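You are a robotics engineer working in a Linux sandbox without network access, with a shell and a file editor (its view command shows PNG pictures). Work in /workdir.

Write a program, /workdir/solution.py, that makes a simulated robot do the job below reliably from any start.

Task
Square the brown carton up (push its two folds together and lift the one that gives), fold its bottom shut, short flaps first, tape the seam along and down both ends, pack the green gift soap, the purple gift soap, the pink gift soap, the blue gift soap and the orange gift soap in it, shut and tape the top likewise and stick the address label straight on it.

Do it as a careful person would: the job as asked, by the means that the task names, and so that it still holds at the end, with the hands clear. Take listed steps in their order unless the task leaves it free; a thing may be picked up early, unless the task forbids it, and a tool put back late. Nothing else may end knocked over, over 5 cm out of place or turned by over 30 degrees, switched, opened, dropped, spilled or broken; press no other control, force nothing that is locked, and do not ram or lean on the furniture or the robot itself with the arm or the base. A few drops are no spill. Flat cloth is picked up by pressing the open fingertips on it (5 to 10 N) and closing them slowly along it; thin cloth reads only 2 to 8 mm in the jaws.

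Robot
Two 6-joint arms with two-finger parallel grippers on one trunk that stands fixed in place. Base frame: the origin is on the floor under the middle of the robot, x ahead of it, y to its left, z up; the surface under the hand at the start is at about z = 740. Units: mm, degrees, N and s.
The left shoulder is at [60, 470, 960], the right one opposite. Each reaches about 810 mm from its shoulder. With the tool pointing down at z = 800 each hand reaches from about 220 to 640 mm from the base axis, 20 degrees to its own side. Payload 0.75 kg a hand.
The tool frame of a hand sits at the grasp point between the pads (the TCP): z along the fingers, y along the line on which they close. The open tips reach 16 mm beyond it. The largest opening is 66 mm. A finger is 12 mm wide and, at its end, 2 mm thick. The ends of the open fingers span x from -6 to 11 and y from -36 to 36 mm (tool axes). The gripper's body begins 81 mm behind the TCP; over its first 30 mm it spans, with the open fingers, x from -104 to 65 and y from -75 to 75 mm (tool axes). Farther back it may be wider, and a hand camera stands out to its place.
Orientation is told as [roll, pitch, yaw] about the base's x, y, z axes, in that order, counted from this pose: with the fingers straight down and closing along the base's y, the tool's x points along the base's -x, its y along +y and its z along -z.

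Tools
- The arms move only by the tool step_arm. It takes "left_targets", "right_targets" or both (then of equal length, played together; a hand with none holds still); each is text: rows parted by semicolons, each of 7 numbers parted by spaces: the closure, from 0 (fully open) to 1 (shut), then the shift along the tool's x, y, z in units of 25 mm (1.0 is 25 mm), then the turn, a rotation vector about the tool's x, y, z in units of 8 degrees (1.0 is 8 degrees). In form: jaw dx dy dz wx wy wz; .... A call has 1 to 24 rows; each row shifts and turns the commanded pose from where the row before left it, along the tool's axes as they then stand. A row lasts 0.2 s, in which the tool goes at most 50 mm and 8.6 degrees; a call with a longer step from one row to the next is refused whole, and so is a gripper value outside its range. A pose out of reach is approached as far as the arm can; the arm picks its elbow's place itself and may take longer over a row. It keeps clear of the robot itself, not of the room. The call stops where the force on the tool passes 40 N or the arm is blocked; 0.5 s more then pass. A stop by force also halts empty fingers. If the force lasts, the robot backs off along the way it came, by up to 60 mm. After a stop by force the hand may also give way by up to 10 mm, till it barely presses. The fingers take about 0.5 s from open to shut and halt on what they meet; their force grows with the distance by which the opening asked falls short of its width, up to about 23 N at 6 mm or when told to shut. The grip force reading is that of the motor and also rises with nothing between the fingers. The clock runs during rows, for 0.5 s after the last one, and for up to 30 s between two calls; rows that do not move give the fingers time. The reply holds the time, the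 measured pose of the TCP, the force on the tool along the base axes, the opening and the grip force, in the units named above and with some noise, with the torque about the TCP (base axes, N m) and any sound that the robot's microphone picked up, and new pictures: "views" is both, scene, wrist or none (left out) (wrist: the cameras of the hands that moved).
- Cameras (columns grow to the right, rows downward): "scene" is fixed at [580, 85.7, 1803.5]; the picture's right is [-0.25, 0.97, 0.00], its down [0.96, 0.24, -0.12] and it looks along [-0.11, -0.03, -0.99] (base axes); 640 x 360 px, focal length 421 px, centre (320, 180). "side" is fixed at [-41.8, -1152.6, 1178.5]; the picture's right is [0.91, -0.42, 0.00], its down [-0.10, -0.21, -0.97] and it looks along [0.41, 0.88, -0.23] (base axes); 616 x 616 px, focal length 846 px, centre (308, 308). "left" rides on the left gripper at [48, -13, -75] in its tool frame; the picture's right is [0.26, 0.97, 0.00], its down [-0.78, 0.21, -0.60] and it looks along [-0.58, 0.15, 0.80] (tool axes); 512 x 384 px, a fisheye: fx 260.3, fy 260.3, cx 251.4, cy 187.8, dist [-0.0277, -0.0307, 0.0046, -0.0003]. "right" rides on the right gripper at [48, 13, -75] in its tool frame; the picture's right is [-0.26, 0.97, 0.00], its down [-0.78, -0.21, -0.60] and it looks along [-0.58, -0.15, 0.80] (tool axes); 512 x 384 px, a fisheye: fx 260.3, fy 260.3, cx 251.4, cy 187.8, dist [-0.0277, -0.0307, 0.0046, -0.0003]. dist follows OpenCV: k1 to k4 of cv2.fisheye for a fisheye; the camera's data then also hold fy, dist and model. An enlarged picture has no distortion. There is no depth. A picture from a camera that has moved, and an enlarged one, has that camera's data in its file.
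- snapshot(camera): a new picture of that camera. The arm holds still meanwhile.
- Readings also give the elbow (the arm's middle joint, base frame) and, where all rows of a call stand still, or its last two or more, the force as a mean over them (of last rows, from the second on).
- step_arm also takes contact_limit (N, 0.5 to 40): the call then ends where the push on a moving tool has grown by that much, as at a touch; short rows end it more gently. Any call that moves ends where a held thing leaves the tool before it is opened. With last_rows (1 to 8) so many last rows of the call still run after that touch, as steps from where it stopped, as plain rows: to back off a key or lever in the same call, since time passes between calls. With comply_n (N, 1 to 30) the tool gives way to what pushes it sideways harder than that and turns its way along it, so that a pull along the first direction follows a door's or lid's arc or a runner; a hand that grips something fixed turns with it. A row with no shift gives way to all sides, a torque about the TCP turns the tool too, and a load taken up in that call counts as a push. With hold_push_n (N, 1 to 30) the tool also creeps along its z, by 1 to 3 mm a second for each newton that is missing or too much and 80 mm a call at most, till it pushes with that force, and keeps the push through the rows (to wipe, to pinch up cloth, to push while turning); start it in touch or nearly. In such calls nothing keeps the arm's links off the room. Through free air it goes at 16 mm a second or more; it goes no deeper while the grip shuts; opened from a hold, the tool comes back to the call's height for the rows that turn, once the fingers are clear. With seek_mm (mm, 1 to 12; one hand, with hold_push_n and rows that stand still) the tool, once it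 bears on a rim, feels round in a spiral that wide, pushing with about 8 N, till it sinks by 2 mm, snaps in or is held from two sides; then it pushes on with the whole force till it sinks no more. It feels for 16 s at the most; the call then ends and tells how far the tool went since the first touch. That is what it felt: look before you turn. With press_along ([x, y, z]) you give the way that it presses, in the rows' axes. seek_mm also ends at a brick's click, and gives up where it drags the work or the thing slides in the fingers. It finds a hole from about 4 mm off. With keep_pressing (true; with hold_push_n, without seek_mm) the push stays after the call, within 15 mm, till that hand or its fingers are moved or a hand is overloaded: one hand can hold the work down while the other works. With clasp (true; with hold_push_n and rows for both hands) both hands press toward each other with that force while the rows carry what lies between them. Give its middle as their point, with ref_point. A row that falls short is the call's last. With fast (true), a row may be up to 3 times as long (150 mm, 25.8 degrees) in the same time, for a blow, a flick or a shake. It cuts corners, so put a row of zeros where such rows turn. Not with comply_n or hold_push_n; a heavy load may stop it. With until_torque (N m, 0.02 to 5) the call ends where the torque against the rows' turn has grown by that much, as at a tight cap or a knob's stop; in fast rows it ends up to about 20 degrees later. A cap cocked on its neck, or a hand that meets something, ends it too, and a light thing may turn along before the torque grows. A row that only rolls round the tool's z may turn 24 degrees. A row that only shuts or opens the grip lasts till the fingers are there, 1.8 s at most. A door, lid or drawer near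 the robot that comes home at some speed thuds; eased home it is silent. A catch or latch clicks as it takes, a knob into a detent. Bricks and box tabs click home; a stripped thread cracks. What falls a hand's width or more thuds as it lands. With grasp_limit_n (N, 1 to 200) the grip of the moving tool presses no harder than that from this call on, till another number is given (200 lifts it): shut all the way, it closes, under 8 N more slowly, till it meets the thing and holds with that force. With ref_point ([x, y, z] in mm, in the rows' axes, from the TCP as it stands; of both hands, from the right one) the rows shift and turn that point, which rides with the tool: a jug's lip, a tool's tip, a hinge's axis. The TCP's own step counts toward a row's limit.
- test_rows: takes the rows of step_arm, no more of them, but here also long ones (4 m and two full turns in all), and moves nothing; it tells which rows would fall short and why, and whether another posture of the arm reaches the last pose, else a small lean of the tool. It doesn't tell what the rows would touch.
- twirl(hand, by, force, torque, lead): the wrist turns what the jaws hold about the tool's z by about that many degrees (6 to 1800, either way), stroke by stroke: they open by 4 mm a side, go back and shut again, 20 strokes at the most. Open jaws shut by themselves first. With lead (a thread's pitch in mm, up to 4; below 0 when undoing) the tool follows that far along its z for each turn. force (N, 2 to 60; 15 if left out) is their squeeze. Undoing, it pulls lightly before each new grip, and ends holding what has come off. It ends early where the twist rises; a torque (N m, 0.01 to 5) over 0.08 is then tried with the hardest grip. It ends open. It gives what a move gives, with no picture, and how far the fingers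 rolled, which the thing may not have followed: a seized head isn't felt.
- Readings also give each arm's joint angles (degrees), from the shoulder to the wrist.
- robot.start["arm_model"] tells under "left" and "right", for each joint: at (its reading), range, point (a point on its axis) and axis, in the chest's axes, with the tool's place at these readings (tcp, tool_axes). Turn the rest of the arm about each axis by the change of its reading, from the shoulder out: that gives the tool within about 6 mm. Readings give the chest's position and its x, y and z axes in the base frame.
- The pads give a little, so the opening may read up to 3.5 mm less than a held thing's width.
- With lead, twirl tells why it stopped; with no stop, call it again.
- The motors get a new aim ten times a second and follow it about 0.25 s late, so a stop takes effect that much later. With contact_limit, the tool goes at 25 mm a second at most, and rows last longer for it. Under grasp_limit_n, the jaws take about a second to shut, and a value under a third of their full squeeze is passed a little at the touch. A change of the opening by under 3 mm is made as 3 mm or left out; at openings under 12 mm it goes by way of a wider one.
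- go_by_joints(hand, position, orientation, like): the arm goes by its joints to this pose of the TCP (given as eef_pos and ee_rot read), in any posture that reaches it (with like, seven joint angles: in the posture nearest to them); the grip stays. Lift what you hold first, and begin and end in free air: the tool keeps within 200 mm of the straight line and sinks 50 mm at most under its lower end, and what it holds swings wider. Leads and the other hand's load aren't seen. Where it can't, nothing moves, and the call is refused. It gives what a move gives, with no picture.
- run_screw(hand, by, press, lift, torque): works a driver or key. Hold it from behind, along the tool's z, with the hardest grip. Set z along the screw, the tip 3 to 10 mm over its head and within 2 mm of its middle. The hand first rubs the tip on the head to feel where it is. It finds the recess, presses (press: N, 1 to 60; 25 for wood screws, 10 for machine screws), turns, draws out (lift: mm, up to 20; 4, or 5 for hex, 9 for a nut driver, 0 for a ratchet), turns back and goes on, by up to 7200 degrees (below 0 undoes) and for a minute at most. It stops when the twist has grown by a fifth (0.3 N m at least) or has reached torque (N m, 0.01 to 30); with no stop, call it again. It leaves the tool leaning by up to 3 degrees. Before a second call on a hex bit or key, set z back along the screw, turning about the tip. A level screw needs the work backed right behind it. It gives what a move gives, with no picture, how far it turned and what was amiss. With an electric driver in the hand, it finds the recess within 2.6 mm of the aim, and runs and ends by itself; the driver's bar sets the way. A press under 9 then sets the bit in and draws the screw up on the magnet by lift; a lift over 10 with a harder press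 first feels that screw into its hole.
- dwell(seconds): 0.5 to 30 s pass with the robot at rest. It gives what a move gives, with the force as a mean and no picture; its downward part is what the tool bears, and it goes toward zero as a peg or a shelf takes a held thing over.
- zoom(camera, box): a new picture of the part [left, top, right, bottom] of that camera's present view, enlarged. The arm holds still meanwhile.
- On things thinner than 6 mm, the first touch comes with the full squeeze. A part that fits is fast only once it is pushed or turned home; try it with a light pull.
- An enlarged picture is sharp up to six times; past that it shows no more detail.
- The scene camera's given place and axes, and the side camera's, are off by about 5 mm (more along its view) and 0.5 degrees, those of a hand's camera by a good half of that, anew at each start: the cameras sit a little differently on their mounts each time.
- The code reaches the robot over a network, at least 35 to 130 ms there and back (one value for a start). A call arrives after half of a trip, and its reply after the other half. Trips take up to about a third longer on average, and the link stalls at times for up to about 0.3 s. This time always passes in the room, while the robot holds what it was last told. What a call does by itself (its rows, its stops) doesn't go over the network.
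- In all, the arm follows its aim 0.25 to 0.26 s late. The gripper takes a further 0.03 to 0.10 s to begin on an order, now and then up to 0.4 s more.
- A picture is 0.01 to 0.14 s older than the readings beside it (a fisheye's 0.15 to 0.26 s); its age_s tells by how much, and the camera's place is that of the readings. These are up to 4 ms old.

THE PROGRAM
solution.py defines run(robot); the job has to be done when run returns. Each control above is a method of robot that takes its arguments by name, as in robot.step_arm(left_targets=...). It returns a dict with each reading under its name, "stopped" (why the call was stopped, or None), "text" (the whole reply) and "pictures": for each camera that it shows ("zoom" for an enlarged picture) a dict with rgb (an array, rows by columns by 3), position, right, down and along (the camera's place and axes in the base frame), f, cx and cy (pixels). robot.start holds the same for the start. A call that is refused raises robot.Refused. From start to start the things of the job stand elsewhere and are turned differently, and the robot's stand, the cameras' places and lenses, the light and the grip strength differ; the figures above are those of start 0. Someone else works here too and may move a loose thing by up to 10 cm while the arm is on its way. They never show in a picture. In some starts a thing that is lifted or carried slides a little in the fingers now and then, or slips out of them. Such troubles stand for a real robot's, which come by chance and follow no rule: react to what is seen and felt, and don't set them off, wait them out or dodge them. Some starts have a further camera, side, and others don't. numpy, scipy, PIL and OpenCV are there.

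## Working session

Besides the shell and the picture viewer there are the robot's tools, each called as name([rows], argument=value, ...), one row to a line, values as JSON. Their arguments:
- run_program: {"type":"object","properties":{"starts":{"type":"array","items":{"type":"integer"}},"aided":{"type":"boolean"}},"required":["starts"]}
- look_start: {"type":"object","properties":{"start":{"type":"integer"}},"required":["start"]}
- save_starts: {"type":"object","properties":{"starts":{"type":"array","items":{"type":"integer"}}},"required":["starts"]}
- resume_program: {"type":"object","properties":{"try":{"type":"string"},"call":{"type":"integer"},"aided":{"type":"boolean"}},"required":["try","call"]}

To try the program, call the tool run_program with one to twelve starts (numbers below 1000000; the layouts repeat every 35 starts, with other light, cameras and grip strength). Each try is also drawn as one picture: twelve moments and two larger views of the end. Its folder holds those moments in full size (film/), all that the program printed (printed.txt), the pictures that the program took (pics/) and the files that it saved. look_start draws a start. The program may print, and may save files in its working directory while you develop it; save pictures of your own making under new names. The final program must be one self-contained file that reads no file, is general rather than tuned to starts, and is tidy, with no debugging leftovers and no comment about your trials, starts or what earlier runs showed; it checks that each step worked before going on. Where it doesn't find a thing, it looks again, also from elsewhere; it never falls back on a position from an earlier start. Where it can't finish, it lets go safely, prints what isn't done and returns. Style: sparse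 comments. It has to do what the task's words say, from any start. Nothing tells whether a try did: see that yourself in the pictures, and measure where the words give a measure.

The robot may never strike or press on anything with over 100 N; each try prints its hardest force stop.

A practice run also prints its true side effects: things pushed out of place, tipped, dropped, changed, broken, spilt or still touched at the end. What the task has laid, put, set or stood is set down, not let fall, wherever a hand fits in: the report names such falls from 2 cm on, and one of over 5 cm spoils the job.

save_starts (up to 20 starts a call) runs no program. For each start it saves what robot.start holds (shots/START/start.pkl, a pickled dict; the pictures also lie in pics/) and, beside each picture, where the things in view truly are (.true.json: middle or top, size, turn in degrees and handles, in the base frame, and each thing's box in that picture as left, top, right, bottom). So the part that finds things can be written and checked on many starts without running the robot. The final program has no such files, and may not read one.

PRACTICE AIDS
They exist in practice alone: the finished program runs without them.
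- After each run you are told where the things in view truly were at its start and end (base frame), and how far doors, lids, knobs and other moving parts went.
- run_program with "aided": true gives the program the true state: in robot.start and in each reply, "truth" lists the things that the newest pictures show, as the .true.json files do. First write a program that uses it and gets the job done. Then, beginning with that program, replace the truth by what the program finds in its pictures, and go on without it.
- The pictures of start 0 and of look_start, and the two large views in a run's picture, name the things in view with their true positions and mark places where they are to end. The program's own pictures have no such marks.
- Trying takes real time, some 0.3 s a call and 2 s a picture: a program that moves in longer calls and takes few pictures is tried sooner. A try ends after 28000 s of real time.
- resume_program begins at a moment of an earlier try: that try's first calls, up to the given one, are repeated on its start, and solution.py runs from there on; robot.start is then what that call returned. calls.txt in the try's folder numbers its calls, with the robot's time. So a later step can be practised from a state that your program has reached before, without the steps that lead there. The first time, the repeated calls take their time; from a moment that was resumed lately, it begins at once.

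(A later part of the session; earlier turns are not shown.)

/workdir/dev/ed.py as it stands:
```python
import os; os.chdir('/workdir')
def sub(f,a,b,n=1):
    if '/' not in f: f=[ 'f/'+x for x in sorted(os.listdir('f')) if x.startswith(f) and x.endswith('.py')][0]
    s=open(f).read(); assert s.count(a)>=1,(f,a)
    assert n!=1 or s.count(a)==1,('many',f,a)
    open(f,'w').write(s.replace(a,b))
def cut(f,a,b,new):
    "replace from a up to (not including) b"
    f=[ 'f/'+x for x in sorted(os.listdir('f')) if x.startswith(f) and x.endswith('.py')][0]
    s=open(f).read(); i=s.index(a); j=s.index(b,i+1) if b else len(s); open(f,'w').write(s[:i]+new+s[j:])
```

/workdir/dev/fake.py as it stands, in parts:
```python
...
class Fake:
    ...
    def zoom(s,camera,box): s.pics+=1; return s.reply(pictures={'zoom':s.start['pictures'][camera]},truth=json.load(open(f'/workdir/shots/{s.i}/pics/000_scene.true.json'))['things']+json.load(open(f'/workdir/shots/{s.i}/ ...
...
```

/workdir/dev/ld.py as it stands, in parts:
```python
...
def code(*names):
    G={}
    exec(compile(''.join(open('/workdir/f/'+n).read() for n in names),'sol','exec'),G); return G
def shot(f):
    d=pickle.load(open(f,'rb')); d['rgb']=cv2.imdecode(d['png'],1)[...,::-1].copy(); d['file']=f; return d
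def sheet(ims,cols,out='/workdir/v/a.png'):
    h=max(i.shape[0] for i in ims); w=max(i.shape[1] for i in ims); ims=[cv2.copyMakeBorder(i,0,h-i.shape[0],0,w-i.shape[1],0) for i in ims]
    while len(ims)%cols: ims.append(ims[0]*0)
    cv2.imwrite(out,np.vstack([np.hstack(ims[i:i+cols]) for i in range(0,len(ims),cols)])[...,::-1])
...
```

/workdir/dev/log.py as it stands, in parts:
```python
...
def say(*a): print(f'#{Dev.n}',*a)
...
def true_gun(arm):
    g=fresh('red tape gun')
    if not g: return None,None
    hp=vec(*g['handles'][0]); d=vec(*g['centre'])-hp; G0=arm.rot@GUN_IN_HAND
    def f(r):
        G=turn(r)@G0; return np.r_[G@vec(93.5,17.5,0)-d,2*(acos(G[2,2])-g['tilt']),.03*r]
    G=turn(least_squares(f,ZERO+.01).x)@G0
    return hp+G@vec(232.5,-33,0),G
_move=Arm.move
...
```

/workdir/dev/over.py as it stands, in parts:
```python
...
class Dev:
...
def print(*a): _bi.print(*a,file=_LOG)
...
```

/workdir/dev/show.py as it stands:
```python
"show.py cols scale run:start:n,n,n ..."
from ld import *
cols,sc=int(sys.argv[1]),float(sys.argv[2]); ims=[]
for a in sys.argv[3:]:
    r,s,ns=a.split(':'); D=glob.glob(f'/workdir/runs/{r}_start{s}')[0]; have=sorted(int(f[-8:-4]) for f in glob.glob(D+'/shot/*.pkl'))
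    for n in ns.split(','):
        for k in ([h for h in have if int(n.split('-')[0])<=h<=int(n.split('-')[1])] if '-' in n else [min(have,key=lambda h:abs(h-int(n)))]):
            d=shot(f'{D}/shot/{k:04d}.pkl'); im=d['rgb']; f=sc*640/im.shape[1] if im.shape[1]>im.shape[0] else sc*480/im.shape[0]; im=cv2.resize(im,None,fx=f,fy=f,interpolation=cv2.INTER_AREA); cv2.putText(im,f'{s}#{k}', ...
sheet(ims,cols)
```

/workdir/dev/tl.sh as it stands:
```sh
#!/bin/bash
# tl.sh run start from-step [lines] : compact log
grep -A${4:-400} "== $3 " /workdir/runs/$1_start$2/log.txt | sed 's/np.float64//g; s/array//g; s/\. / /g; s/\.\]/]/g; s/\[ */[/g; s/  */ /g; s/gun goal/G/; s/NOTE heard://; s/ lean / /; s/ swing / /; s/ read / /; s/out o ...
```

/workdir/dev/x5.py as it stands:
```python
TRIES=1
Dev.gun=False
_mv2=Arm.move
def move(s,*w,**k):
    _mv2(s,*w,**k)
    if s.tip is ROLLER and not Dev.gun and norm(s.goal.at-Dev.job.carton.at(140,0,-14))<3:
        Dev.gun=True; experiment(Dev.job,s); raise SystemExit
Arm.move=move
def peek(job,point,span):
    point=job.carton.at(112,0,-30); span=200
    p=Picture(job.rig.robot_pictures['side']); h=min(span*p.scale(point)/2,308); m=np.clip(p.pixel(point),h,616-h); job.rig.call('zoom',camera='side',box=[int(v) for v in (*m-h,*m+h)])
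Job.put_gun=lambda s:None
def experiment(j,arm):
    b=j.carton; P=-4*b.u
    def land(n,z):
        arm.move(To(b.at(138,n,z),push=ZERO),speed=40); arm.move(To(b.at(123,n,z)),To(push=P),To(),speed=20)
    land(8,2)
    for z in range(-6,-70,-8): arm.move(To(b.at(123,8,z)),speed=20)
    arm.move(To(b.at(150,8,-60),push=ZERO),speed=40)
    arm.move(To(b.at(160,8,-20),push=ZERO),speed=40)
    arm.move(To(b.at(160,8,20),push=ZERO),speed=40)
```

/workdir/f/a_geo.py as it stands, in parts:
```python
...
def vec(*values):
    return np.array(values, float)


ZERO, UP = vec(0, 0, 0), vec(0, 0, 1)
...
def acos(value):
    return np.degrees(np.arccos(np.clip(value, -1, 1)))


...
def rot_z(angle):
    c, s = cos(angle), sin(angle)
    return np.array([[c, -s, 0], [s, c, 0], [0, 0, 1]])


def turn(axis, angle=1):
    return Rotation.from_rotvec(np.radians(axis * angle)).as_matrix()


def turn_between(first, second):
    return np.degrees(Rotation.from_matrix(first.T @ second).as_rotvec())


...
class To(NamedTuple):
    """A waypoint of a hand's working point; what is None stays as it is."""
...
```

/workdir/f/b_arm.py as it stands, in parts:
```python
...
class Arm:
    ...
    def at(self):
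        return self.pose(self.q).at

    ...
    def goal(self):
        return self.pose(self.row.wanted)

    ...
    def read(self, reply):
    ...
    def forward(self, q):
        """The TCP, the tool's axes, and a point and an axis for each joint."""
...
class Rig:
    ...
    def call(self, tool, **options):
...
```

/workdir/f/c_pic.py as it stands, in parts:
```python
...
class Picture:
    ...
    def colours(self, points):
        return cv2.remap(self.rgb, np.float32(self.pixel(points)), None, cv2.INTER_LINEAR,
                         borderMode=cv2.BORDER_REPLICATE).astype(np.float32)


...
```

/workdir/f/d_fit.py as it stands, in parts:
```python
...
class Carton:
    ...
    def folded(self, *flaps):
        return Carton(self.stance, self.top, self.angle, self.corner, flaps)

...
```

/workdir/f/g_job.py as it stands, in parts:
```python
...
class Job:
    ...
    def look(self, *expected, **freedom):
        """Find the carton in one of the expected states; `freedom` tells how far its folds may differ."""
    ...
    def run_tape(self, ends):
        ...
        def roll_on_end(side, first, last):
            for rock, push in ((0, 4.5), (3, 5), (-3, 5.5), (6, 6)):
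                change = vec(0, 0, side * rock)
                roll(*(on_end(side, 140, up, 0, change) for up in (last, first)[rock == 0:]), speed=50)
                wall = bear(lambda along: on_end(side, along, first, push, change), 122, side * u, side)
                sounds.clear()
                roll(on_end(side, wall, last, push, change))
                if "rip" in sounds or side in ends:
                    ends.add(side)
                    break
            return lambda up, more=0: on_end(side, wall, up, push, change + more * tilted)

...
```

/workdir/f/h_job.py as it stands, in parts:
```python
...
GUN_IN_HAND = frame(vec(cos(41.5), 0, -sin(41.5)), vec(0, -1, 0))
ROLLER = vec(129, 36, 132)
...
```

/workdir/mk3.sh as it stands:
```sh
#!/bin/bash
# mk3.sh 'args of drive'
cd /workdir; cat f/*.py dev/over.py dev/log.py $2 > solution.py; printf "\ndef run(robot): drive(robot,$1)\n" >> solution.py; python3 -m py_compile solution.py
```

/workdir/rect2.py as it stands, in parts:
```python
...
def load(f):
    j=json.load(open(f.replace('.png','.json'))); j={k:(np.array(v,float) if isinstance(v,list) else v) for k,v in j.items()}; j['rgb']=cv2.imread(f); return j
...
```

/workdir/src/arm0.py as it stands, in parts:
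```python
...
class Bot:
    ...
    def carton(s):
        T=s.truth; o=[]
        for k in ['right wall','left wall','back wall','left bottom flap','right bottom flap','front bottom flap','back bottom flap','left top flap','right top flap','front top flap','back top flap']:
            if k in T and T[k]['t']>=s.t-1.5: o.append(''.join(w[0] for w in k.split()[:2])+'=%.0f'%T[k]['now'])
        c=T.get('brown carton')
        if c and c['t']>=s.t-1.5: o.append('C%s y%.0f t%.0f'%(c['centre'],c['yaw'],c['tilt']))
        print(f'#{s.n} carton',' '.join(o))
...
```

View /workdir/v/a.png

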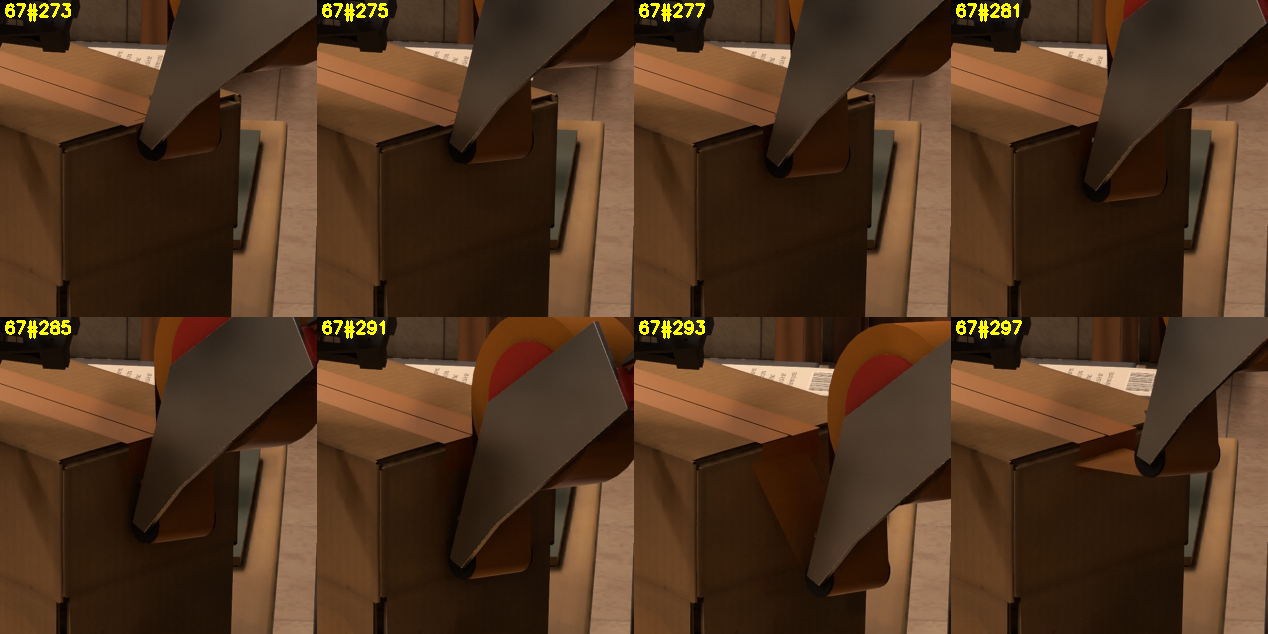

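```bash
cd /workdir && python3 - <<'E'
s=open('dev/x5.py').read(); s=s[:s.index('def experiment')]+'''def experiment(j,arm):
    b=j.carton; R=arm.goal.rot; f=lambda v:vec(v@b.u,v@b.n,v[2]); off=vec(0,12,14)
    def quiet(*w,**k): _move(arm,*w,**k)
    for name,T,F in (('plain',np.eye(3),4),('plain',np.eye(3),4),('swing+4',rot_z(4),4),('swing-4',rot_z(-4),4),('lean0',turn(b.u,7),4),('tilt+8',turn(b.n,-8),4),('5.5N',np.eye(3),5.5),('7N',rot_z(2),7),('9N',rot_z(3),9)):
        say(name); P=-F*b.u; at=lambda u,z:b.at(*(vec(u,0,z)+off))
        quiet(To(at(138,-50),push=ZERO),To(at(138,-14),T@R),speed=40); free=f(vec(*arm.force)); quiet(To(at(123,-14)),To(push=P),To(),speed=20)
        peek(j,0,0); X,G=true_gun(arm); t=f(X-Dev.off*vec(1,1,0)-b.top); off+=vec(f(arm.at-arm.goal.at)[0],-t[1],-14-t[2])
        quiet(To(at(123,-14))); arm.move(To(at(123,-52)),speed=20); say('force',free,f(vec(*arm.force)))
    arm.move(To(b.at(160,8,-20),push=ZERO),speed=40)
'''
open('dev/x5.py','w').write(s)
E
./mk3.sh "resume=('115',5),last=5" dev/x5.py
```

```text
(no output)
```

resume_program(try="115_start67", call=195, aided=true)

```text
start 67: the program ran to its end; ended at 576 s after 129 calls; force stops 0; side effects: tape gun is still touched; parcel back bottom is still touched; picture: runs/117_start67/film.png
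truly, at the start (base frame, mm): brown carton middle [394.0, 62.0, 742.0], turned -86.0 degrees; green gift soap middle [302.0, 261.0, 764.0], turned -6.0 degrees; brown carton inside top [354.0, 59.0, 818.0], turned -86.0 degrees; purple gift soap middle [410.0, 245.0, 764.0], turned -13.0 degrees; pink gift soap middle [314.0, 345.0, 764.0], turned -11.0 degrees; blue gift soap middle [423.0, 329.0, 764.0], turned -4.0 degrees; orange gift soap middle [382.0, 421.0, 764.0], turned -7.0 degrees; address label middle [319.0, -400.0, 824.0], turned -91.0 degrees; brown carton front bottom flap middle [310.0, 56.0, 742.0], turned to 0.0 degrees (shut 90.0, open 0.0); brown carton left bottom flap middle [311.0, 91.0, 748.0], turned to 0.0 degrees (shut 90.0, open 0.0); brown carton back bottom flap middle [322.0, -94.0, 751.0], turned to 0.0 degrees (shut 90.0, open 0.0); brown carton left wall middle [391.0, 97.0, 748.0], turned to 2.0 degrees (shut 90.0, open 0.0); brown carton back wall middle [405.0, -87.0, 751.0], turned to 178.0 degrees (shut 90.0, open 0.0); brown carton left top flap middle [471.0, 103.0, 748.0], turned to 0.0 degrees (shut 90.0, open 0.0); brown carton front top flap middle [477.0, 69.0, 742.0], turned to 0.0 degrees (shut 90.0, open 0.0); brown carton back top flap middle [489.0, -81.0, 751.0], turned to -0.0 degrees (shut 90.0, open 0.0)
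truly, at the end (base frame, mm): brown carton middle [316.0, -130.0, 861.0], turned -41.0 degrees; green gift soap middle [302.0, 262.0, 764.0], turned -6.0 degrees; brown carton inside top [366.0, -71.0, 901.0], turned -41.0 degrees; purple gift soap middle [413.0, 254.0, 764.0], turned -7.0 degrees; pink gift soap middle [315.0, 346.0, 764.0], turned -11.0 degrees; blue gift soap middle [423.0, 329.0, 764.0], turned -4.0 degrees; orange gift soap middle [382.0, 421.0, 764.0], turned -7.0 degrees; address label middle [319.0, -400.0, 824.0], turned -91.0 degrees; brown carton back bottom flap middle [394.0, -44.0, 907.0], turned to 90.3 degrees (shut 90.0, open 0.0); brown carton back wall middle [418.0, -15.0, 861.0], turned to 91.4 degrees (shut 90.0, open 0.0); red tape gun middle [172.0, 80.0, 995.0], turned -27.0 degrees; brown carton left bottom flap middle [311.0, -25.0, 901.0], turned to 93.3 degrees (shut 90.0, open 0.0); brown carton front bottom flap middle [340.0, -101.0, 907.0], turned to 90.2 degrees (shut 90.0, open 0.0); brown carton left wall middle [282.0, 1.0, 861.0], turned to 88.6 degrees (shut 90.0, open 0.0); brown carton back top flap middle [418.0, -16.0, 778.0], turned to 0.2 degrees (shut 90.0, open 0.0); brown carton left top flap middle [282.0, 1.0, 782.0], turned to 0.0 degrees (shut 90.0, open 0.0)
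truly, parts that move: brown carton front bottom flap turns from 90 (shut) to 0 (open) degrees: 0 at the start, 0 to 90.5 on the way, 90.2 at the end; brown carton left bottom flap turns from 90 (shut) to 0 (open) degrees: 0 at the start, 0 to 93.3 on the way, 93.3 at the end; brown carton back bottom flap turns from 90 (shut) to 0 (open) degrees: 0 at the start, 0 to 90.4 on the way, 90.3 at the end; brown carton left wall turns from 90 (shut) to 0 (open) degrees: 2 at the start, 2 to 88.6 on the way, 88.6 at the end; brown carton back wall turns from 90 (shut) to 0 (open) degrees: 178 at the start, 91.4 to 178 on the way, 91.4 at the end; brown carton left top flap turns from 90 (shut) to 0 (open) degrees: 0 at the start, 0 to 0 on the way, 0 at the end; brown carton front top flap turns from 90 (shut) to 0 (open) degrees: 0 at the start, 0 to 1.8 on the way, 0.9 at the end; brown carton back top flap turns from 90 (shut) to 0 (open) degrees: -0 at the start, -0 to 0.2 on the way, 0.2 at the end
```

```bash
cd /workdir && dev/tl.sh 117 67 5 | awk '/plain/{p=1} p' | sed 's/tool \[[^]]*\]//'
```

```text
#268 plain
#274 G [128 -19 -47] [125 -17 -45] F4 g22.6 true [129 -1 -56]  tilt 52 10 5
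#274 force [13.9 12.6 -5.6] [1.3 -1.4 0.5]
#274 plain
#276  rip
#280 G [125 -20 -43] [125 -16 -40] F4 g22.6 true [128 -1 -52]  tilt 52 10 3
#280 force [-15.4 -12.3 -5.1] [2.5 0.3 0.2]
#280 swing+4
#286 G [124 -19 -41] [124 -16 -38] F4 g22.6 true [130 0 -50]  tilt 51 9 8
#286 force [16.7 12.4 -5.9] [4.5 0.9 0.7]
#286 swing-4
#292 G [124 -22 -42] [124 -18 -39] F4 g22.6 true [128 -1 -51]  tilt 52 11 1
#292 force [6.3 5.8 -9.9] [5 1.4 0.4]
#292 lean0
#297  rip
#298 G [124 -20 -39] [123 -16 -36] F4 g22.9 true [129 -1 -51]  tilt 50 4 5
#298 force [8.4 5.3 -8 ] [4.9 0.7 0.4]
#298 tilt+8
#304 G [125 -20 -37] [125 -18 -37] F4 g22.9 true [130 -1 -52]  tilt 59 9 5
#304 force [-16.9 -12.5 -4.5] [3.1 -0.2 0.4]
#304 5.5N
#309  rip
#310 G [121 -23 -40] [121 -18 -36] F6 g23.2 true [128 -2 -52]  tilt 50 10 4
#310 force [17.7 12.8 -6.4] [6.6 1.2 0.4]
#310 7N
#312  rip
#315  rip
#316 G [119 -21 -39] [118 -17 -35] F7 g23.6 true [130 -3 -54]  tilt 49 12 2
#316 force [13.1 9.7 -6.6] [7.9 -0 0.7]
#316 9N
#318  rip
#321  rip, rip
#322 G [114 -18 -36] [110 -14 -30] F9 g25.1 true [126 -1 -54]  tilt 47 15 -1
#322 force [1.3 1.9 -11.2] [7.1 -0.7 -0.3]
#324 G [160 8 -20] [166 9 -20] F0 g25.1 true [184 22 -44]  tilt 46 14 0
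```

```bash
cd /workdir && dev/tl.sh 117 67 5 | awk '/plain/{p=1} !p' | tr '\n' '|'; python3 dev/show.py 4 .66 117:67:271,274,277,280,295,298,307,310,313,316,322,324
```

```text
#195 == 5 tape the bottom t0 real0|#212 followed 6 l at [91 -1 8] lag [1 1 -3] push [3 2 -7]|#213 end hold_shut lz916|#217 glance (([-7., 3]), 1)|#227 gap 22.9 N 10.0 lag [0.3 -0.1 0.9]|#230 gap 21.7 N 25.7 lag [1 1.3 2.4]|#231 end take_gun lz916 rz888|#241  rip|#242  rip|#249  rip|#251  rip|#252  rip|#253  rip, rip|#264  rip, rip|#265  rip|
```

View /workdir/v/a.png

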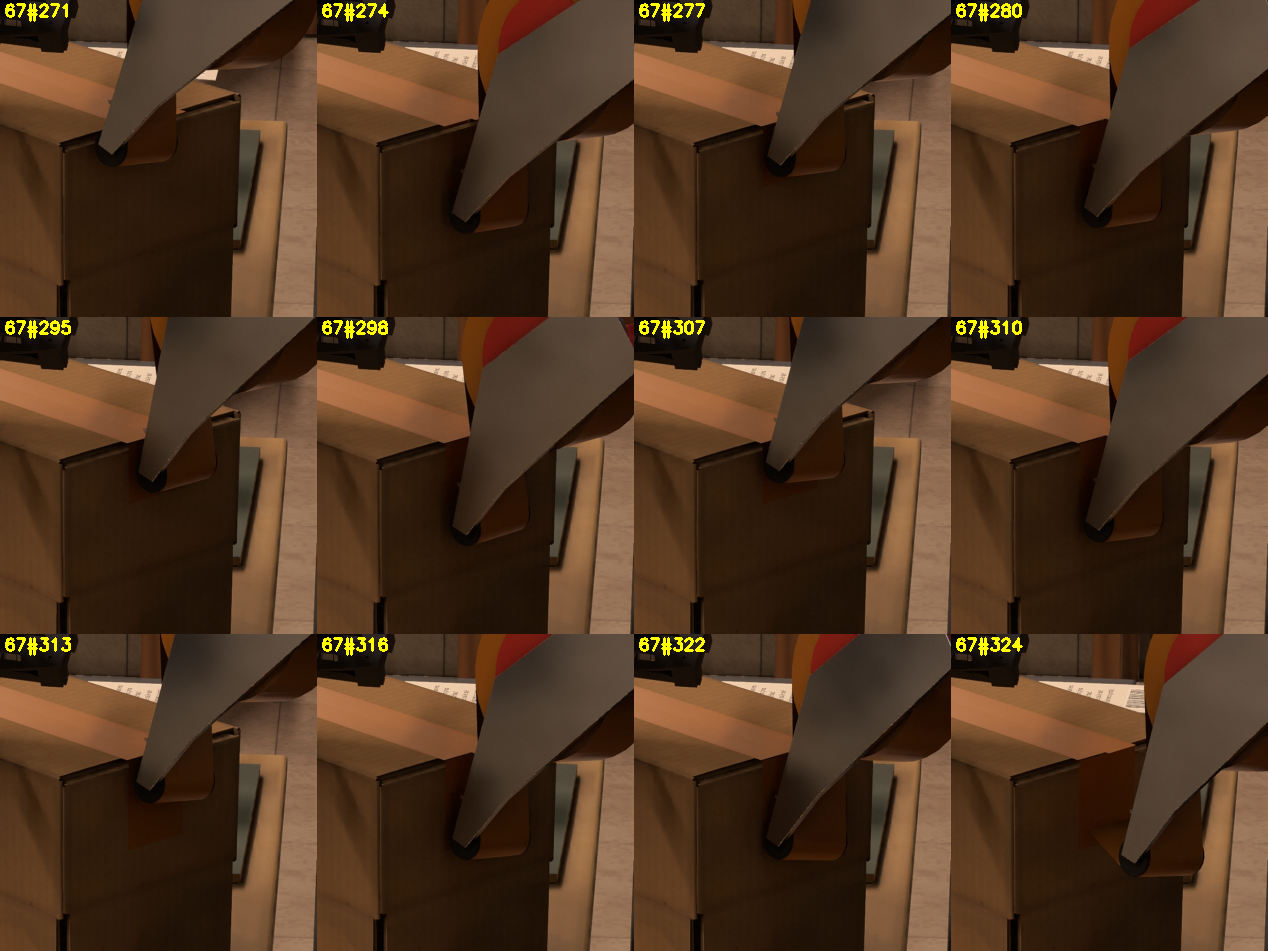

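```bash
cd /workdir && cat > dev/t_seat.py <<'E'
import glob,re,numpy as np,sys
for f in sorted(glob.glob(f'/workdir/runs/{sys.argv[1]}_start*/log.txt')):
    acc=[]; ph=None
    for ln in open(f):
        m=re.search(r'gun goal \[(.*?)\] read \[(.*?)\] F(\d+).*true \[(.*?)\] tool \[(.*?)\].*tilt (\S+) lean (\S+) swing (\S+)',ln)
        if m:
            t=np.array(m[4].split(),float); o=np.array(m[5].split(),float); d=.7*(o[2]-o[0]); F=int(m[3])
            p='S' if t[0]<-100 else 'F' if t[0]>115 else 'a' if float(m[6])<-10 else 'b'
            if p!=ph: acc.append(f'|{p}'); ph=p; k=0
            k+=1
            if k<9: acc.append(f'{d:.0f}')
            if k==6 and p in 'ab': acc.append(f'(l{m[7]},s{m[8]})')
        if ('put_gun' in ln or 'TROUBLE' in ln or 'DONE' in ln) and acc: print(f[14:25].replace('_start',':'),*acc); acc=[]
E
python3 dev/t_seat.py '11[345]'
```

```text
113:42 |S 1 3 0 -1 -1 -12 |a -4 -6 -6 -6 -8 |b -7 -8 -9 -9 |F -9 -11 -20 -26 -27 -29 -27 -30
113:42 |S -1 1 -2 -1 -1 -10 -5 |a -5 -10 -8 -10 |b -13 -7 -8 -8 |F -9 -8 -24 -23 -23 -24 -29 -29
113:42 |S -1 0 1 1 1 -6 -3 -1 |a -4 |b -6 -4 -1 -1 |F -8 -8 -15 -22 -23 -26 -27 -26
113:55 |S 6 8 5 6 6 4 8 6 |a 5 |b 3 3 2 2 |F 1 1 2 4 3 2 1 1
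113:61 |S 2 4 0 5 6 2 1 4 |b 3
113:68 |S 3 4 3 1 1 2 4 2 |b -1 -4 -2 -2 |F -46 -46 |b -45 -45 -45 -57 |F -106 -107 -106 -106 -106 -106 -106 |b -107 -107 -106 |F -107 -107 |b -106 |F -104 -103
113:68 |S -2 0 -1 -1 -1 0 -1 -1 |a -7 |b -3 -1 -1 -1 |F -1 -1 -4 -2 -1 1 -1 -1
114:42 |S 0 0 1 -1 0 -4 -6 -6 |a -4 -2 -1 1 1 -2 (l0,s-1) -4 -4 |b 5 -8 -10 -11 -11 -10 (l-1,s5) -11 |F -10 -13 -11 -10 -14 -15 -16 -18
114:61 |S 1 -1 1 -1 1 1 -2 -1 |a 5 -1 -1 -1 -1 1 (l1,s-2) 1 6 |b 3 0 0 -1 -4 -3 (l2,s7) -4 |F -4 -6 -4 -4 -6 -5 -5 -6
115:67 |S 4 -1 0 -2 0 -2 -1 -3 |a -3 -1 -4 -4 -2 -1 (l0,s-1) -6 -6 |b -6 -9 -8 -6 -6 -6 (l-2,s-0) -7 |F -6 -6 -7 -7 -7 -10 -12 -12
115:67 |S 4 4 1 4 4 3 -1 1 |a 8 5 1 6 7 0 (l0,s-1) -4 0 |b -4 -8 -10 -10 -9 -6 (l-2,s-1) -8 |F -7 -6 -6 -8 -8 -11 -13 -17
115:67 |S 6 6 3 6 4 3 2 1 |a 3 8 8 2 2 6 (l1,s-3) 0 4 |b 2 -8 -7 -8 -8 -8 (l-2,s-2) -8 |F -6 -6 -7 -6 -7 -9 -10 -13
```

```bash
cd /workdir && for s in 42 61; do grep "gun goal" runs/114_start$s/log.txt | awk 'NR%5==2{printf "%s ", $1}'; echo; done; python3 - <<'E'
import pickle,glob
for r in ('114_start42','114_start61','113_start55','113_start68'):
    f=sorted(glob.glob(f'/workdir/runs/{r}/shot/*.pkl'))[-8]; print(r,pickle.load(open(f,'rb'))['camera'])
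E
ls runs/06[3-9]*/pics | grep right | head
```

```text
#227 #237 #247 #257 #267 #281 #291 #301 #311 #321 
#230 #240 #250 #260 #276 #286 #296 
114_start42 side
114_start61 side
113_start55 side
113_start68 sidels: cannot access 'runs/06[3-9]*/pics': No such file or directory
```

```bash
cd /workdir && grep "== 5" runs/114_start42/log.txt; python3 - <<'E'
import sys; sys.path.insert(0,'dev')
from ed import *
sub('g',"((0, 4.5), (3, 5), (-3, 5.5), (6, 6))","((0, 6 + side), (3, 8))")
E
cat > dev/x5.py <<'E'
TRIES=1
_peek=peek; Dev.k=0
def peek(job,point,span):
    Dev.k+=1
    if job.right.tip is ROLLER and Dev.k%3==0:
        job.rig.call('snapshot',camera='right'); Dev.meta=dict(q=job.right.q,zero=job.right.zero,error=job.eye.error,box=job.carton.state,off=Dev.off); job.eye.zoom(point,380); Dev.meta=None
    _peek(job,point,span)
_pg=Job.put_gun
def put_gun(s): _pg(s); s.look(s.carton.folded(90,90,90,90)); raise SystemExit
Job.put_gun=put_gun
E
./mk3.sh "resume=('114',5),last=5" dev/x5.py
```

```text
#190 == 5 tape the bottom t365 real400
```

resume_program(try="114_start42", call=190, aided=true)

```text
start 42: the program ran to its end; ended at 560 s after 193 calls; force stops 0; side effects: none; picture: runs/118_start42/film.png
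truly, at the start (base frame, mm): brown carton middle [411.0, 112.0, 742.0], turned -91.0 degrees; green gift soap middle [371.0, 313.0, 764.0], turned -2.0 degrees; brown carton inside top [371.0, 113.0, 818.0], turned -91.0 degrees; purple gift soap middle [481.0, 304.0, 764.0], turned -9.0 degrees; pink gift soap middle [378.0, 398.0, 764.0], turned -7.0 degrees; blue gift soap middle [488.0, 388.0, 764.0], turned 0.0 degrees; orange gift soap middle [441.0, 478.0, 764.0], turned -3.0 degrees; address label middle [374.0, -345.0, 824.0], turned -90.0 degrees; brown carton back bottom flap middle [324.0, -36.0, 751.0], turned to 0.0 degrees (shut 90.0, open 0.0); brown carton front bottom flap middle [327.0, 114.0, 742.0], turned to 0.0 degrees (shut 90.0, open 0.0); brown carton right bottom flap middle [327.0, -72.0, 744.0], turned to -0.0 degrees (shut 90.0, open 0.0); brown carton left bottom flap middle [332.0, 149.0, 748.0], turned to 0.0 degrees (shut 90.0, open 0.0); brown carton back wall middle [408.0, -38.0, 751.0], turned to 178.0 degrees (shut 90.0, open 0.0); soap board middle [433.0, 393.0, 744.0], turned -5.0 degrees; brown carton left wall middle [412.0, 147.0, 748.0], turned to 2.0 degrees (shut 90.0, open 0.0); brown carton back top flap middle [492.0, -40.0, 751.0], turned to 0.0 degrees (shut 90.0, open 0.0)
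truly, at the end (base frame, mm): brown carton middle [342.0, -62.0, 861.0], turned -35.0 degrees; green gift soap middle [371.0, 313.0, 764.0], turned -2.0 degrees; brown carton inside top [386.0, 1.0, 901.0], turned -35.0 degrees; purple gift soap middle [481.0, 309.0, 764.0], turned -5.0 degrees; pink gift soap middle [378.0, 398.0, 764.0], turned -7.0 degrees; blue gift soap middle [488.0, 388.0, 764.0], turned 0.0 degrees; orange gift soap middle [441.0, 478.0, 764.0], turned -3.0 degrees; address label middle [374.0, -345.0, 824.0], turned -90.0 degrees
truly, parts that move: brown carton back bottom flap turns from 90 (shut) to 0 (open) degrees: 0 at the start, -1.7 to 90.4 on the way, 90.3 at the end; brown carton front bottom flap turns from 90 (shut) to 0 (open) degrees: 0 at the start, -8.3 to 90.4 on the way, 90.3 at the end; brown carton right bottom flap turns from 90 (shut) to 0 (open) degrees: -0 at the start, -0 to 149.7 on the way, 90.8 at the end; brown carton left bottom flap turns from 90 (shut) to 0 (open) degrees: 0 at the start, 0 to 155.8 on the way, 93.5 at the end; brown carton back wall turns from 90 (shut) to 0 (open) degrees: 178 at the start, 45 to 178 on the way, 92.2 at the end; brown carton left wall turns from 90 (shut) to 0 (open) degrees: 2 at the start, 2 to 135 on the way, 87.8 at the end; brown carton back top flap turns from 90 (shut) to 0 (open) degrees: 0 at the start, -0.3 to 2.8 on the way, 1.6 at the end; brown carton left top flap turns from 90 (shut) to 0 (open) degrees: 0 at the start, 0 to 1.4 on the way, 1.3 at the end
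```

```bash
cd /workdir && python3 dev/t_seat.py 118; dev/tl.sh 118 42 5 | awk '/ G /{k++} (k<9||k>26)' | sed 's/^#\([0-9]*\) /\1 /'; python3 - <<'E'
import pickle,glob
print([int(f[-8:-4]) for f in sorted(glob.glob(f'/workdir/runs/118_start42/shot/*.pkl')) if pickle.load(open(f,'rb'))['camera']=='right'])
E
```

```text
118:42 |S 0 -1 1 -6 -8 -10 -18 -15 |a -9 -9 -13 -14 -14 -9 (l-2,s-1) -8 -8 |b 2 -19 -18 -13 -17 -15 (l-2,s4) -14 |F -13 -13 -14 -13 -28 -33 -31 -32
190 == 5 tape the bottom t0 real339
200 followed 5 l at [92 -1 8] lag [0 1 -3] push [2 1 -7]
201 end hold_shut lz917
207 glance (([1., 6]), 0)
219 gap 22.9 N 12.2 lag [-3.1 0.9 -2.1]
222 gap 21.9 N 21.3 lag [1 0.7 5.4]
223 end take_gun lz917 rz884
226 G [-140 3 -58] [-143 3 -63] F0 g21.9 true [-144 3 -68] tool [2 -4 2] tilt -50 7 -5
230 G [-140 3 -58] [-141 4 -61] F0 g21.9 true [-143 3 -67] tool [3 -6 1] tilt -50 7 -5
234 G [-122 3 -58] [-127 5 -59] F0 g21.9 true [-128 6 -64] tool [1 -5 2] tilt -50 6 -6
236 G [-122 3 -58] [-122 6 -55] F5 g22.6 true [-128 1 -71] tool [8 -16 -0] tilt -47 7 -3
238 G [-122 3 -51] [-117 5 -49] F5 g23.2 true [-127 -1 -73] tool [10 -25 -1] tilt -46 8 -3
242 G [-117 3 -44] [-114 4 -43] F5 g23.9 true [-127 -5 -75] tool [12 -33 -3] tilt -46 9 -3
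244 G [-114 1 2] [-112 -2 -2] F5 g24.4 true [-126 -18 -37] tool [17 -36 -8] tilt -46 11 -1
246 G [-126 1 2] [-127 3 1] F0 g24.2 true [-139 -13 -33] tool [15 -36 -7] tilt -48 9 -8
302 G [30 -0 13] [35 2 17] F2 g23.3 true [51 5 14] tool [1 16 4] tilt -7 -1 -10
304 G [30 0 11] [40 7 23] F0 g22.8 true [50 -13 14] tool [16 13 -11] tilt 17 -0 0
306 G [30 -0 11] [40 3 19] F4 g21.9 true [36 -14 14] tool [16 -1 -9] tilt 22 -1 5
310 G [30 -0 19] [41 -0 19] F4 g21.9 true [36 -13 14] tool [14 -2 -5] tilt 22 -1 4
312 G [30 -0 19] [41 2 19] F4 g21.9 true [37 -15 13] tool [16 -1 -8] tilt 21 -2 5
314 G [70 0 19] [74 -1 19] F4 g21.9 true [70 -17 14] tool [15 -1 -7] tilt 25 -2 4
318 G [104 -0 19] [108 -3 18] F4 g21.9 true [103 -17 14] tool [14 -1 -6] tilt 28 -2 4
320 G [122 0 16] [130 -2 12] F0 g21.9 true [127 -15 6] tool [13 1 -5] tilt 32 1 4
322 G [140 -0 14] [147 -0 8] F0 g21.9 true [145 -13 1] tool [13 1 -6] tilt 41 11 -1
326 G [140 0 -14] [146 0 -18] F0 g21.9 true [141 -13 -24] tool [14 -0 -6] tilt 52 13 1
328 G [122 -0 -14] [132 1 -18] F0 g21.9 true [131 -11 -26] tool [12 4 -7] tilt 51 13 -1
329  snap
330 G [122 -0 -14] [108 5 -7] F7 g24.3 true [132 -16 -36] tool [17 33 -23] tilt 43 15 -13
334 G [108 -3 8] [100 0 6] F7 g26.5 true [131 -26 -36] tool [16 47 -31] tilt 44 17 -13
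336 G [100 -3 8] [98 -0 7] F7 g26.6 true [132 -24 -35] tool [14 49 -30] tilt 43 18 -13
338 G [98 -3 -46] [100 -1 -38] F7 g26.7 true [130 -27 -81] tool [15 48 -31] tilt 46 17 -10
342 G [126 -3 -46] [134 -2 -50] F0 g24.4 true [150 -35 -83] tool [22 33 -30] tilt 48 16 -7
344 G [126 -3 8] [135 -1 2] F0 g24.4 true [151 -35 -32] tool [23 33 -30] tilt 48 15 -6
346 G [108 -3 8] [114 -2 -1] F0 g24.3 true [130 -36 -34] tool [22 33 -29] tilt 48 15 -7
350 G [108 -3 8] [101 1 7] F8 g26.5 true [130 -31 -37] tool [19 48 -34] tilt 44 16 -10
352 G [101 -3 8] [100 0 8] F8 g26.7 true [131 -33 -38] tool [19 50 -36] tilt 42 16 -11
354 G [100 -3 8] [100 0 8] F8 g26.7 true [132 -32 -38] tool [19 51 -35] tilt 42 16 -10
358 G [100 -3 -46] [101 -1 -38] F8 g26.8 true [130 -34 -84] tool [19 50 -35] tilt 45 16 -9
360 G [96 -1 -48] [104 -0 -36] F8 g26.6 true [136 -37 -75] tool [20 48 -34] tilt 35 13 -8
362 G [95 -0 -50] [104 3 -32] F8 g26.6 true [141 -35 -69] tool [19 51 -35] tilt 29 12 -9
366 G [93 0 -51] [105 6 -30] F8 g26.9 true [142 -36 -63] tool [21 50 -37] tilt 24 10 -8
368 G [123 0 -51] [128 -1 -56] F0 g23.5 true [145 -42 -80] tool [27 28 -31] tilt 30 7 -4
370 G [123 0 79] [131 1 75] F0 g23.3 true [145 -38 55] tool [26 24 -30] tilt 31 8 -4
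371 ends set()
378 gap 22.7 N 9.5 lag [-1.1 1.6 -1.6]
381 end put_gun
383 look on its [389 4 56 87 90 90 90 90] moved [2 2 4] true-est [-0.5 -4.3 -1 ] -3 w? b[91 94 90 90] t[? ? -0 ?]
[207, 232, 240, 248, 256, 264, 272, 280, 288, 300, 308, 316, 324, 332, 340, 348, 356, 364]
```

```bash
cd /workdir
python3 dev/show.py 3 .66 118:42:232,248,324,340,233,249,325,341,309
```

```text
(no output)
```

View /workdir/v/a.png

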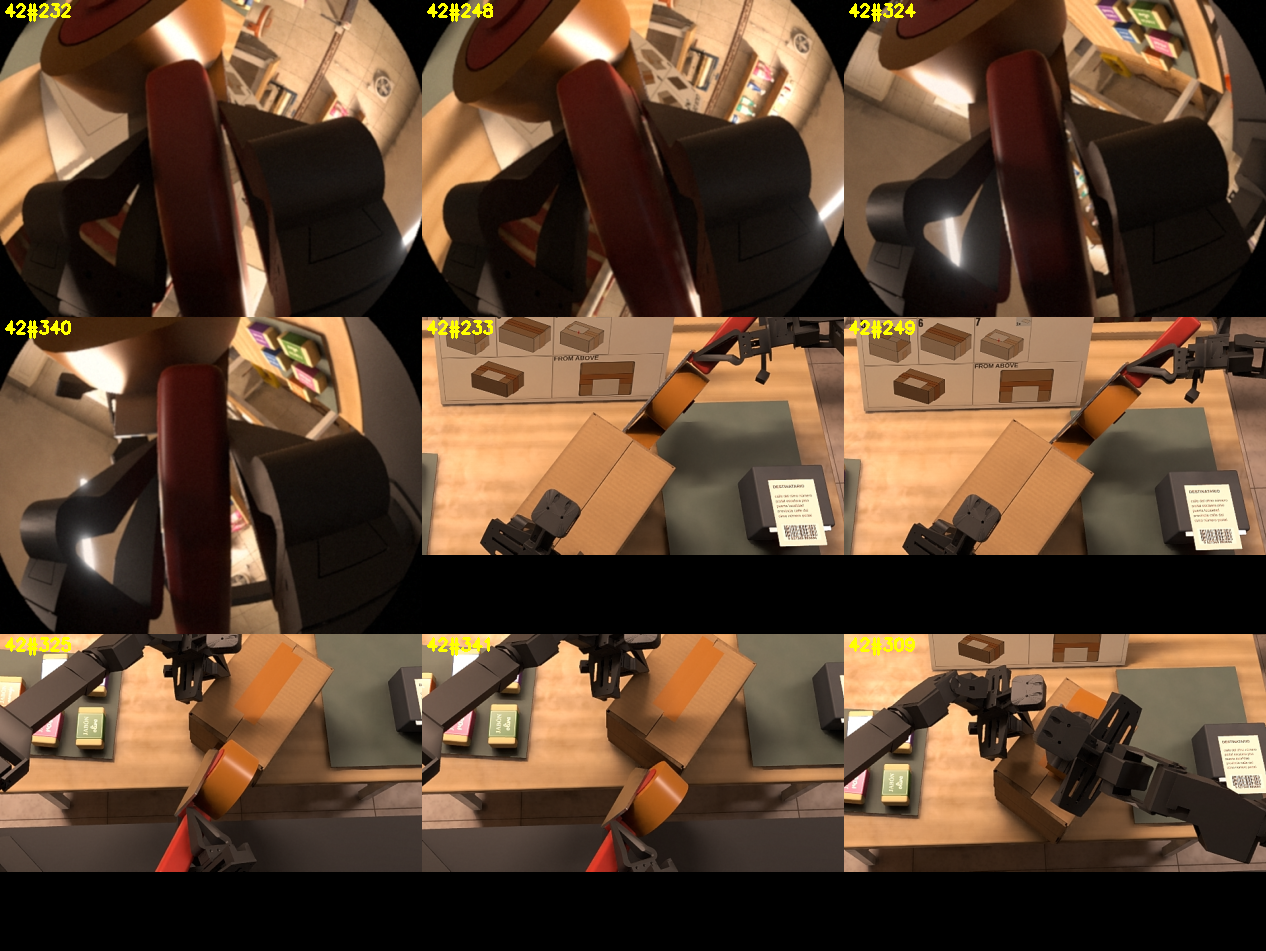

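```bash
cd /workdir && cat dev/ld.py; cat > dev/t_gun.py <<'E'
from ld import *
import os,re
G=code(*sorted(f for f in os.listdir('/workdir/f') if f.endswith('.py'))); globals().update(G)
from fake import Fake
class Rg: robot=Fake(7,G)
arm=Arm(Rg,'right')
def true_gun(g,G0):
    hp=vec(*g['handles'][0]); d=vec(*g['centre'])-hp
    def f(r):
        G=turn(r)@G0; return np.r_[G@vec(93.5,17.5,0)-d,2*(acos(G[2,2])-g['tilt']),.03*r]
    return hp,turn(least_squares(f,ZERO+.01).x)@G0
def triples(run):
    for f in sorted(glob.glob(f'/workdir/runs/{run}/shot/*.pkl')):
        d=pickle.load(open(f,'rb'))
        if d['meta'] and 'q' in d['meta']:
            n=int(f[-8:-4]); w,s,t=(shot(f[:-8]+'%04d.pkl'%k) for k in (n-1,n,n+1)); m=s['meta']; arm.zero=m['zero']; tcp,rot,_=arm.forward(m['q'])
            g=[x for x in t['truth']+s['truth'] if x['name']=='red tape gun']
            if g: yield n,w,s,t,m,tcp,rot,*true_gun(g[0],rot@GUN_IN_HAND)
if __name__=='__main__':
    ims=[]
    for n,w,s,t,m,tcp,rot,hp,R in triples('118_start42'):
        print(n,((hp-m['off']-tcp)@R).round(),turn_between(rot@GUN_IN_HAND,R).round(),end=' | ')
        if n in (233,325):
            p=Picture(t); a,b=np.arange(-80,260,.55),np.arange(100,-70,-.55)
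            im=p.colours(hp+a[None,:,None]*R[:,0]+b[:,None,None]*R[:,1]-29*R[:,2]).astype(np.uint8)
            for x in range(-50,260,50):
                for y in range(-50,100,50): cv2.drawMarker(im,(int((x+80)/.55),int((100-y)/.55)),(0,255,255),0,8)
            ims.append(im)
    sheet(ims,2)
E
cd dev; python3 t_gun.py | sed 's/\. / /g; s/\.\]/]/g; s/  */ /g'
```

```text
import sys,glob,pickle,numpy as np,cv2
def code(*names):
    G={}
    exec(compile(''.join(open('/workdir/f/'+n).read() for n in names),'sol','exec'),G); return G
def shot(f):
    d=pickle.load(open(f,'rb')); d['rgb']=cv2.imdecode(d['png'],1)[...,::-1].copy(); d['file']=f; return d
def sheet(ims,cols,out='/workdir/v/a.png'):
    h=max(i.shape[0] for i in ims); w=max(i.shape[1] for i in ims); ims=[cv2.copyMakeBorder(i,0,h-i.shape[0],0,w-i.shape[1],0) for i in ims]
    while len(ims)%cols: ims.append(ims[0]*0)
    cv2.imwrite(out,np.vstack([np.hstack(ims[i:i+cols]) for i in range(0,len(ims),cols)])[...,::-1])
np.set_printoptions(precision=1,suppress=True,linewidth=170)
def old(run,n):
    import json
    f=f'/workdir/runs/{run}_start20/pics/{n:03d}_zoom'; d=json.load(open(f+'.json')); d['rgb']=cv2.imread(f+'.png')[...,::-1].copy(); return d
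def draw(G,pic,quads,im=None,col=(0,255,255),txt=None):
    im=pic.rgb.copy() if im is None else im; E=G['Edges'].__new__(G['Edges']); E.picture=pic
    a,b,t=E.visible(quads); c=quads.reshape(-1,3)
    for p in pic.pixel(c[a]+(c[b]-c[a])*t): cv2.circle(im,(int(round(p[0])),int(round(p[1]))),1,col,-1)
    if txt: cv2.putText(im,txt,(102,16),0,.55,(255,255,0),2)
    return im
def overviews():
    import json
    O={}
    for s in (30,5,13,22):
        f=f'/workdir/runs/104_start{s}/pics/'; n=sorted(glob.glob(f+'*scene.png'))[1][:-4]; d=json.load(open(n+'.json')); d['rgb']=cv2.imread(n+'.png')[...,::-1].copy(); O[s]=d
    for r in sorted(glob.glob('/workdir/runs/1*_start*')):
        for f in sorted(glob.glob(r+'/shot/000*.pkl')):
            d=shot(f)
            if d['camera']=='scene' and d['f']<500: O[int(r.split('start')[1])]=d; break
    return O
import os; os.path.exists('/workdir/v/a.png') and os.remove('/workdir/v/a.png')
233 [-47 2 12] [ 1 1 -0] | 241 [-45 1 12] [-5 -2 8] | 249 [-45 0 12] [-6 -3 9] | 257 [-44 0 12] [-8 -4 9] | 265 [-45 -0 12] [-10 -5 10] | 273 [-43 1 11] [-3 -3 4] | 281 [-41 3 11] [-1 -3 -6] | 289 [-41 2 11] [ 1 -2 -7] | 301 [-41 1 9] [ 9 -2 -6] | 309 [-43 -3 8] [ 1 -5 1] | 317 [-43 -3 7] [-0 -5 0] | 325 [-44 -5 8] [-0 -5 1] | 333 [-42 -4 9] [ 13 -14 -12] | 341 [-42 -4 9] [ 12 -15 -8] | 349 [-41 -4 9] [ 13 -15 -12] | 357 [-40 -4 9] [ 14 -16 -13] | 365 [-39 -2 10] [ 14 -17 -13] | 
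```

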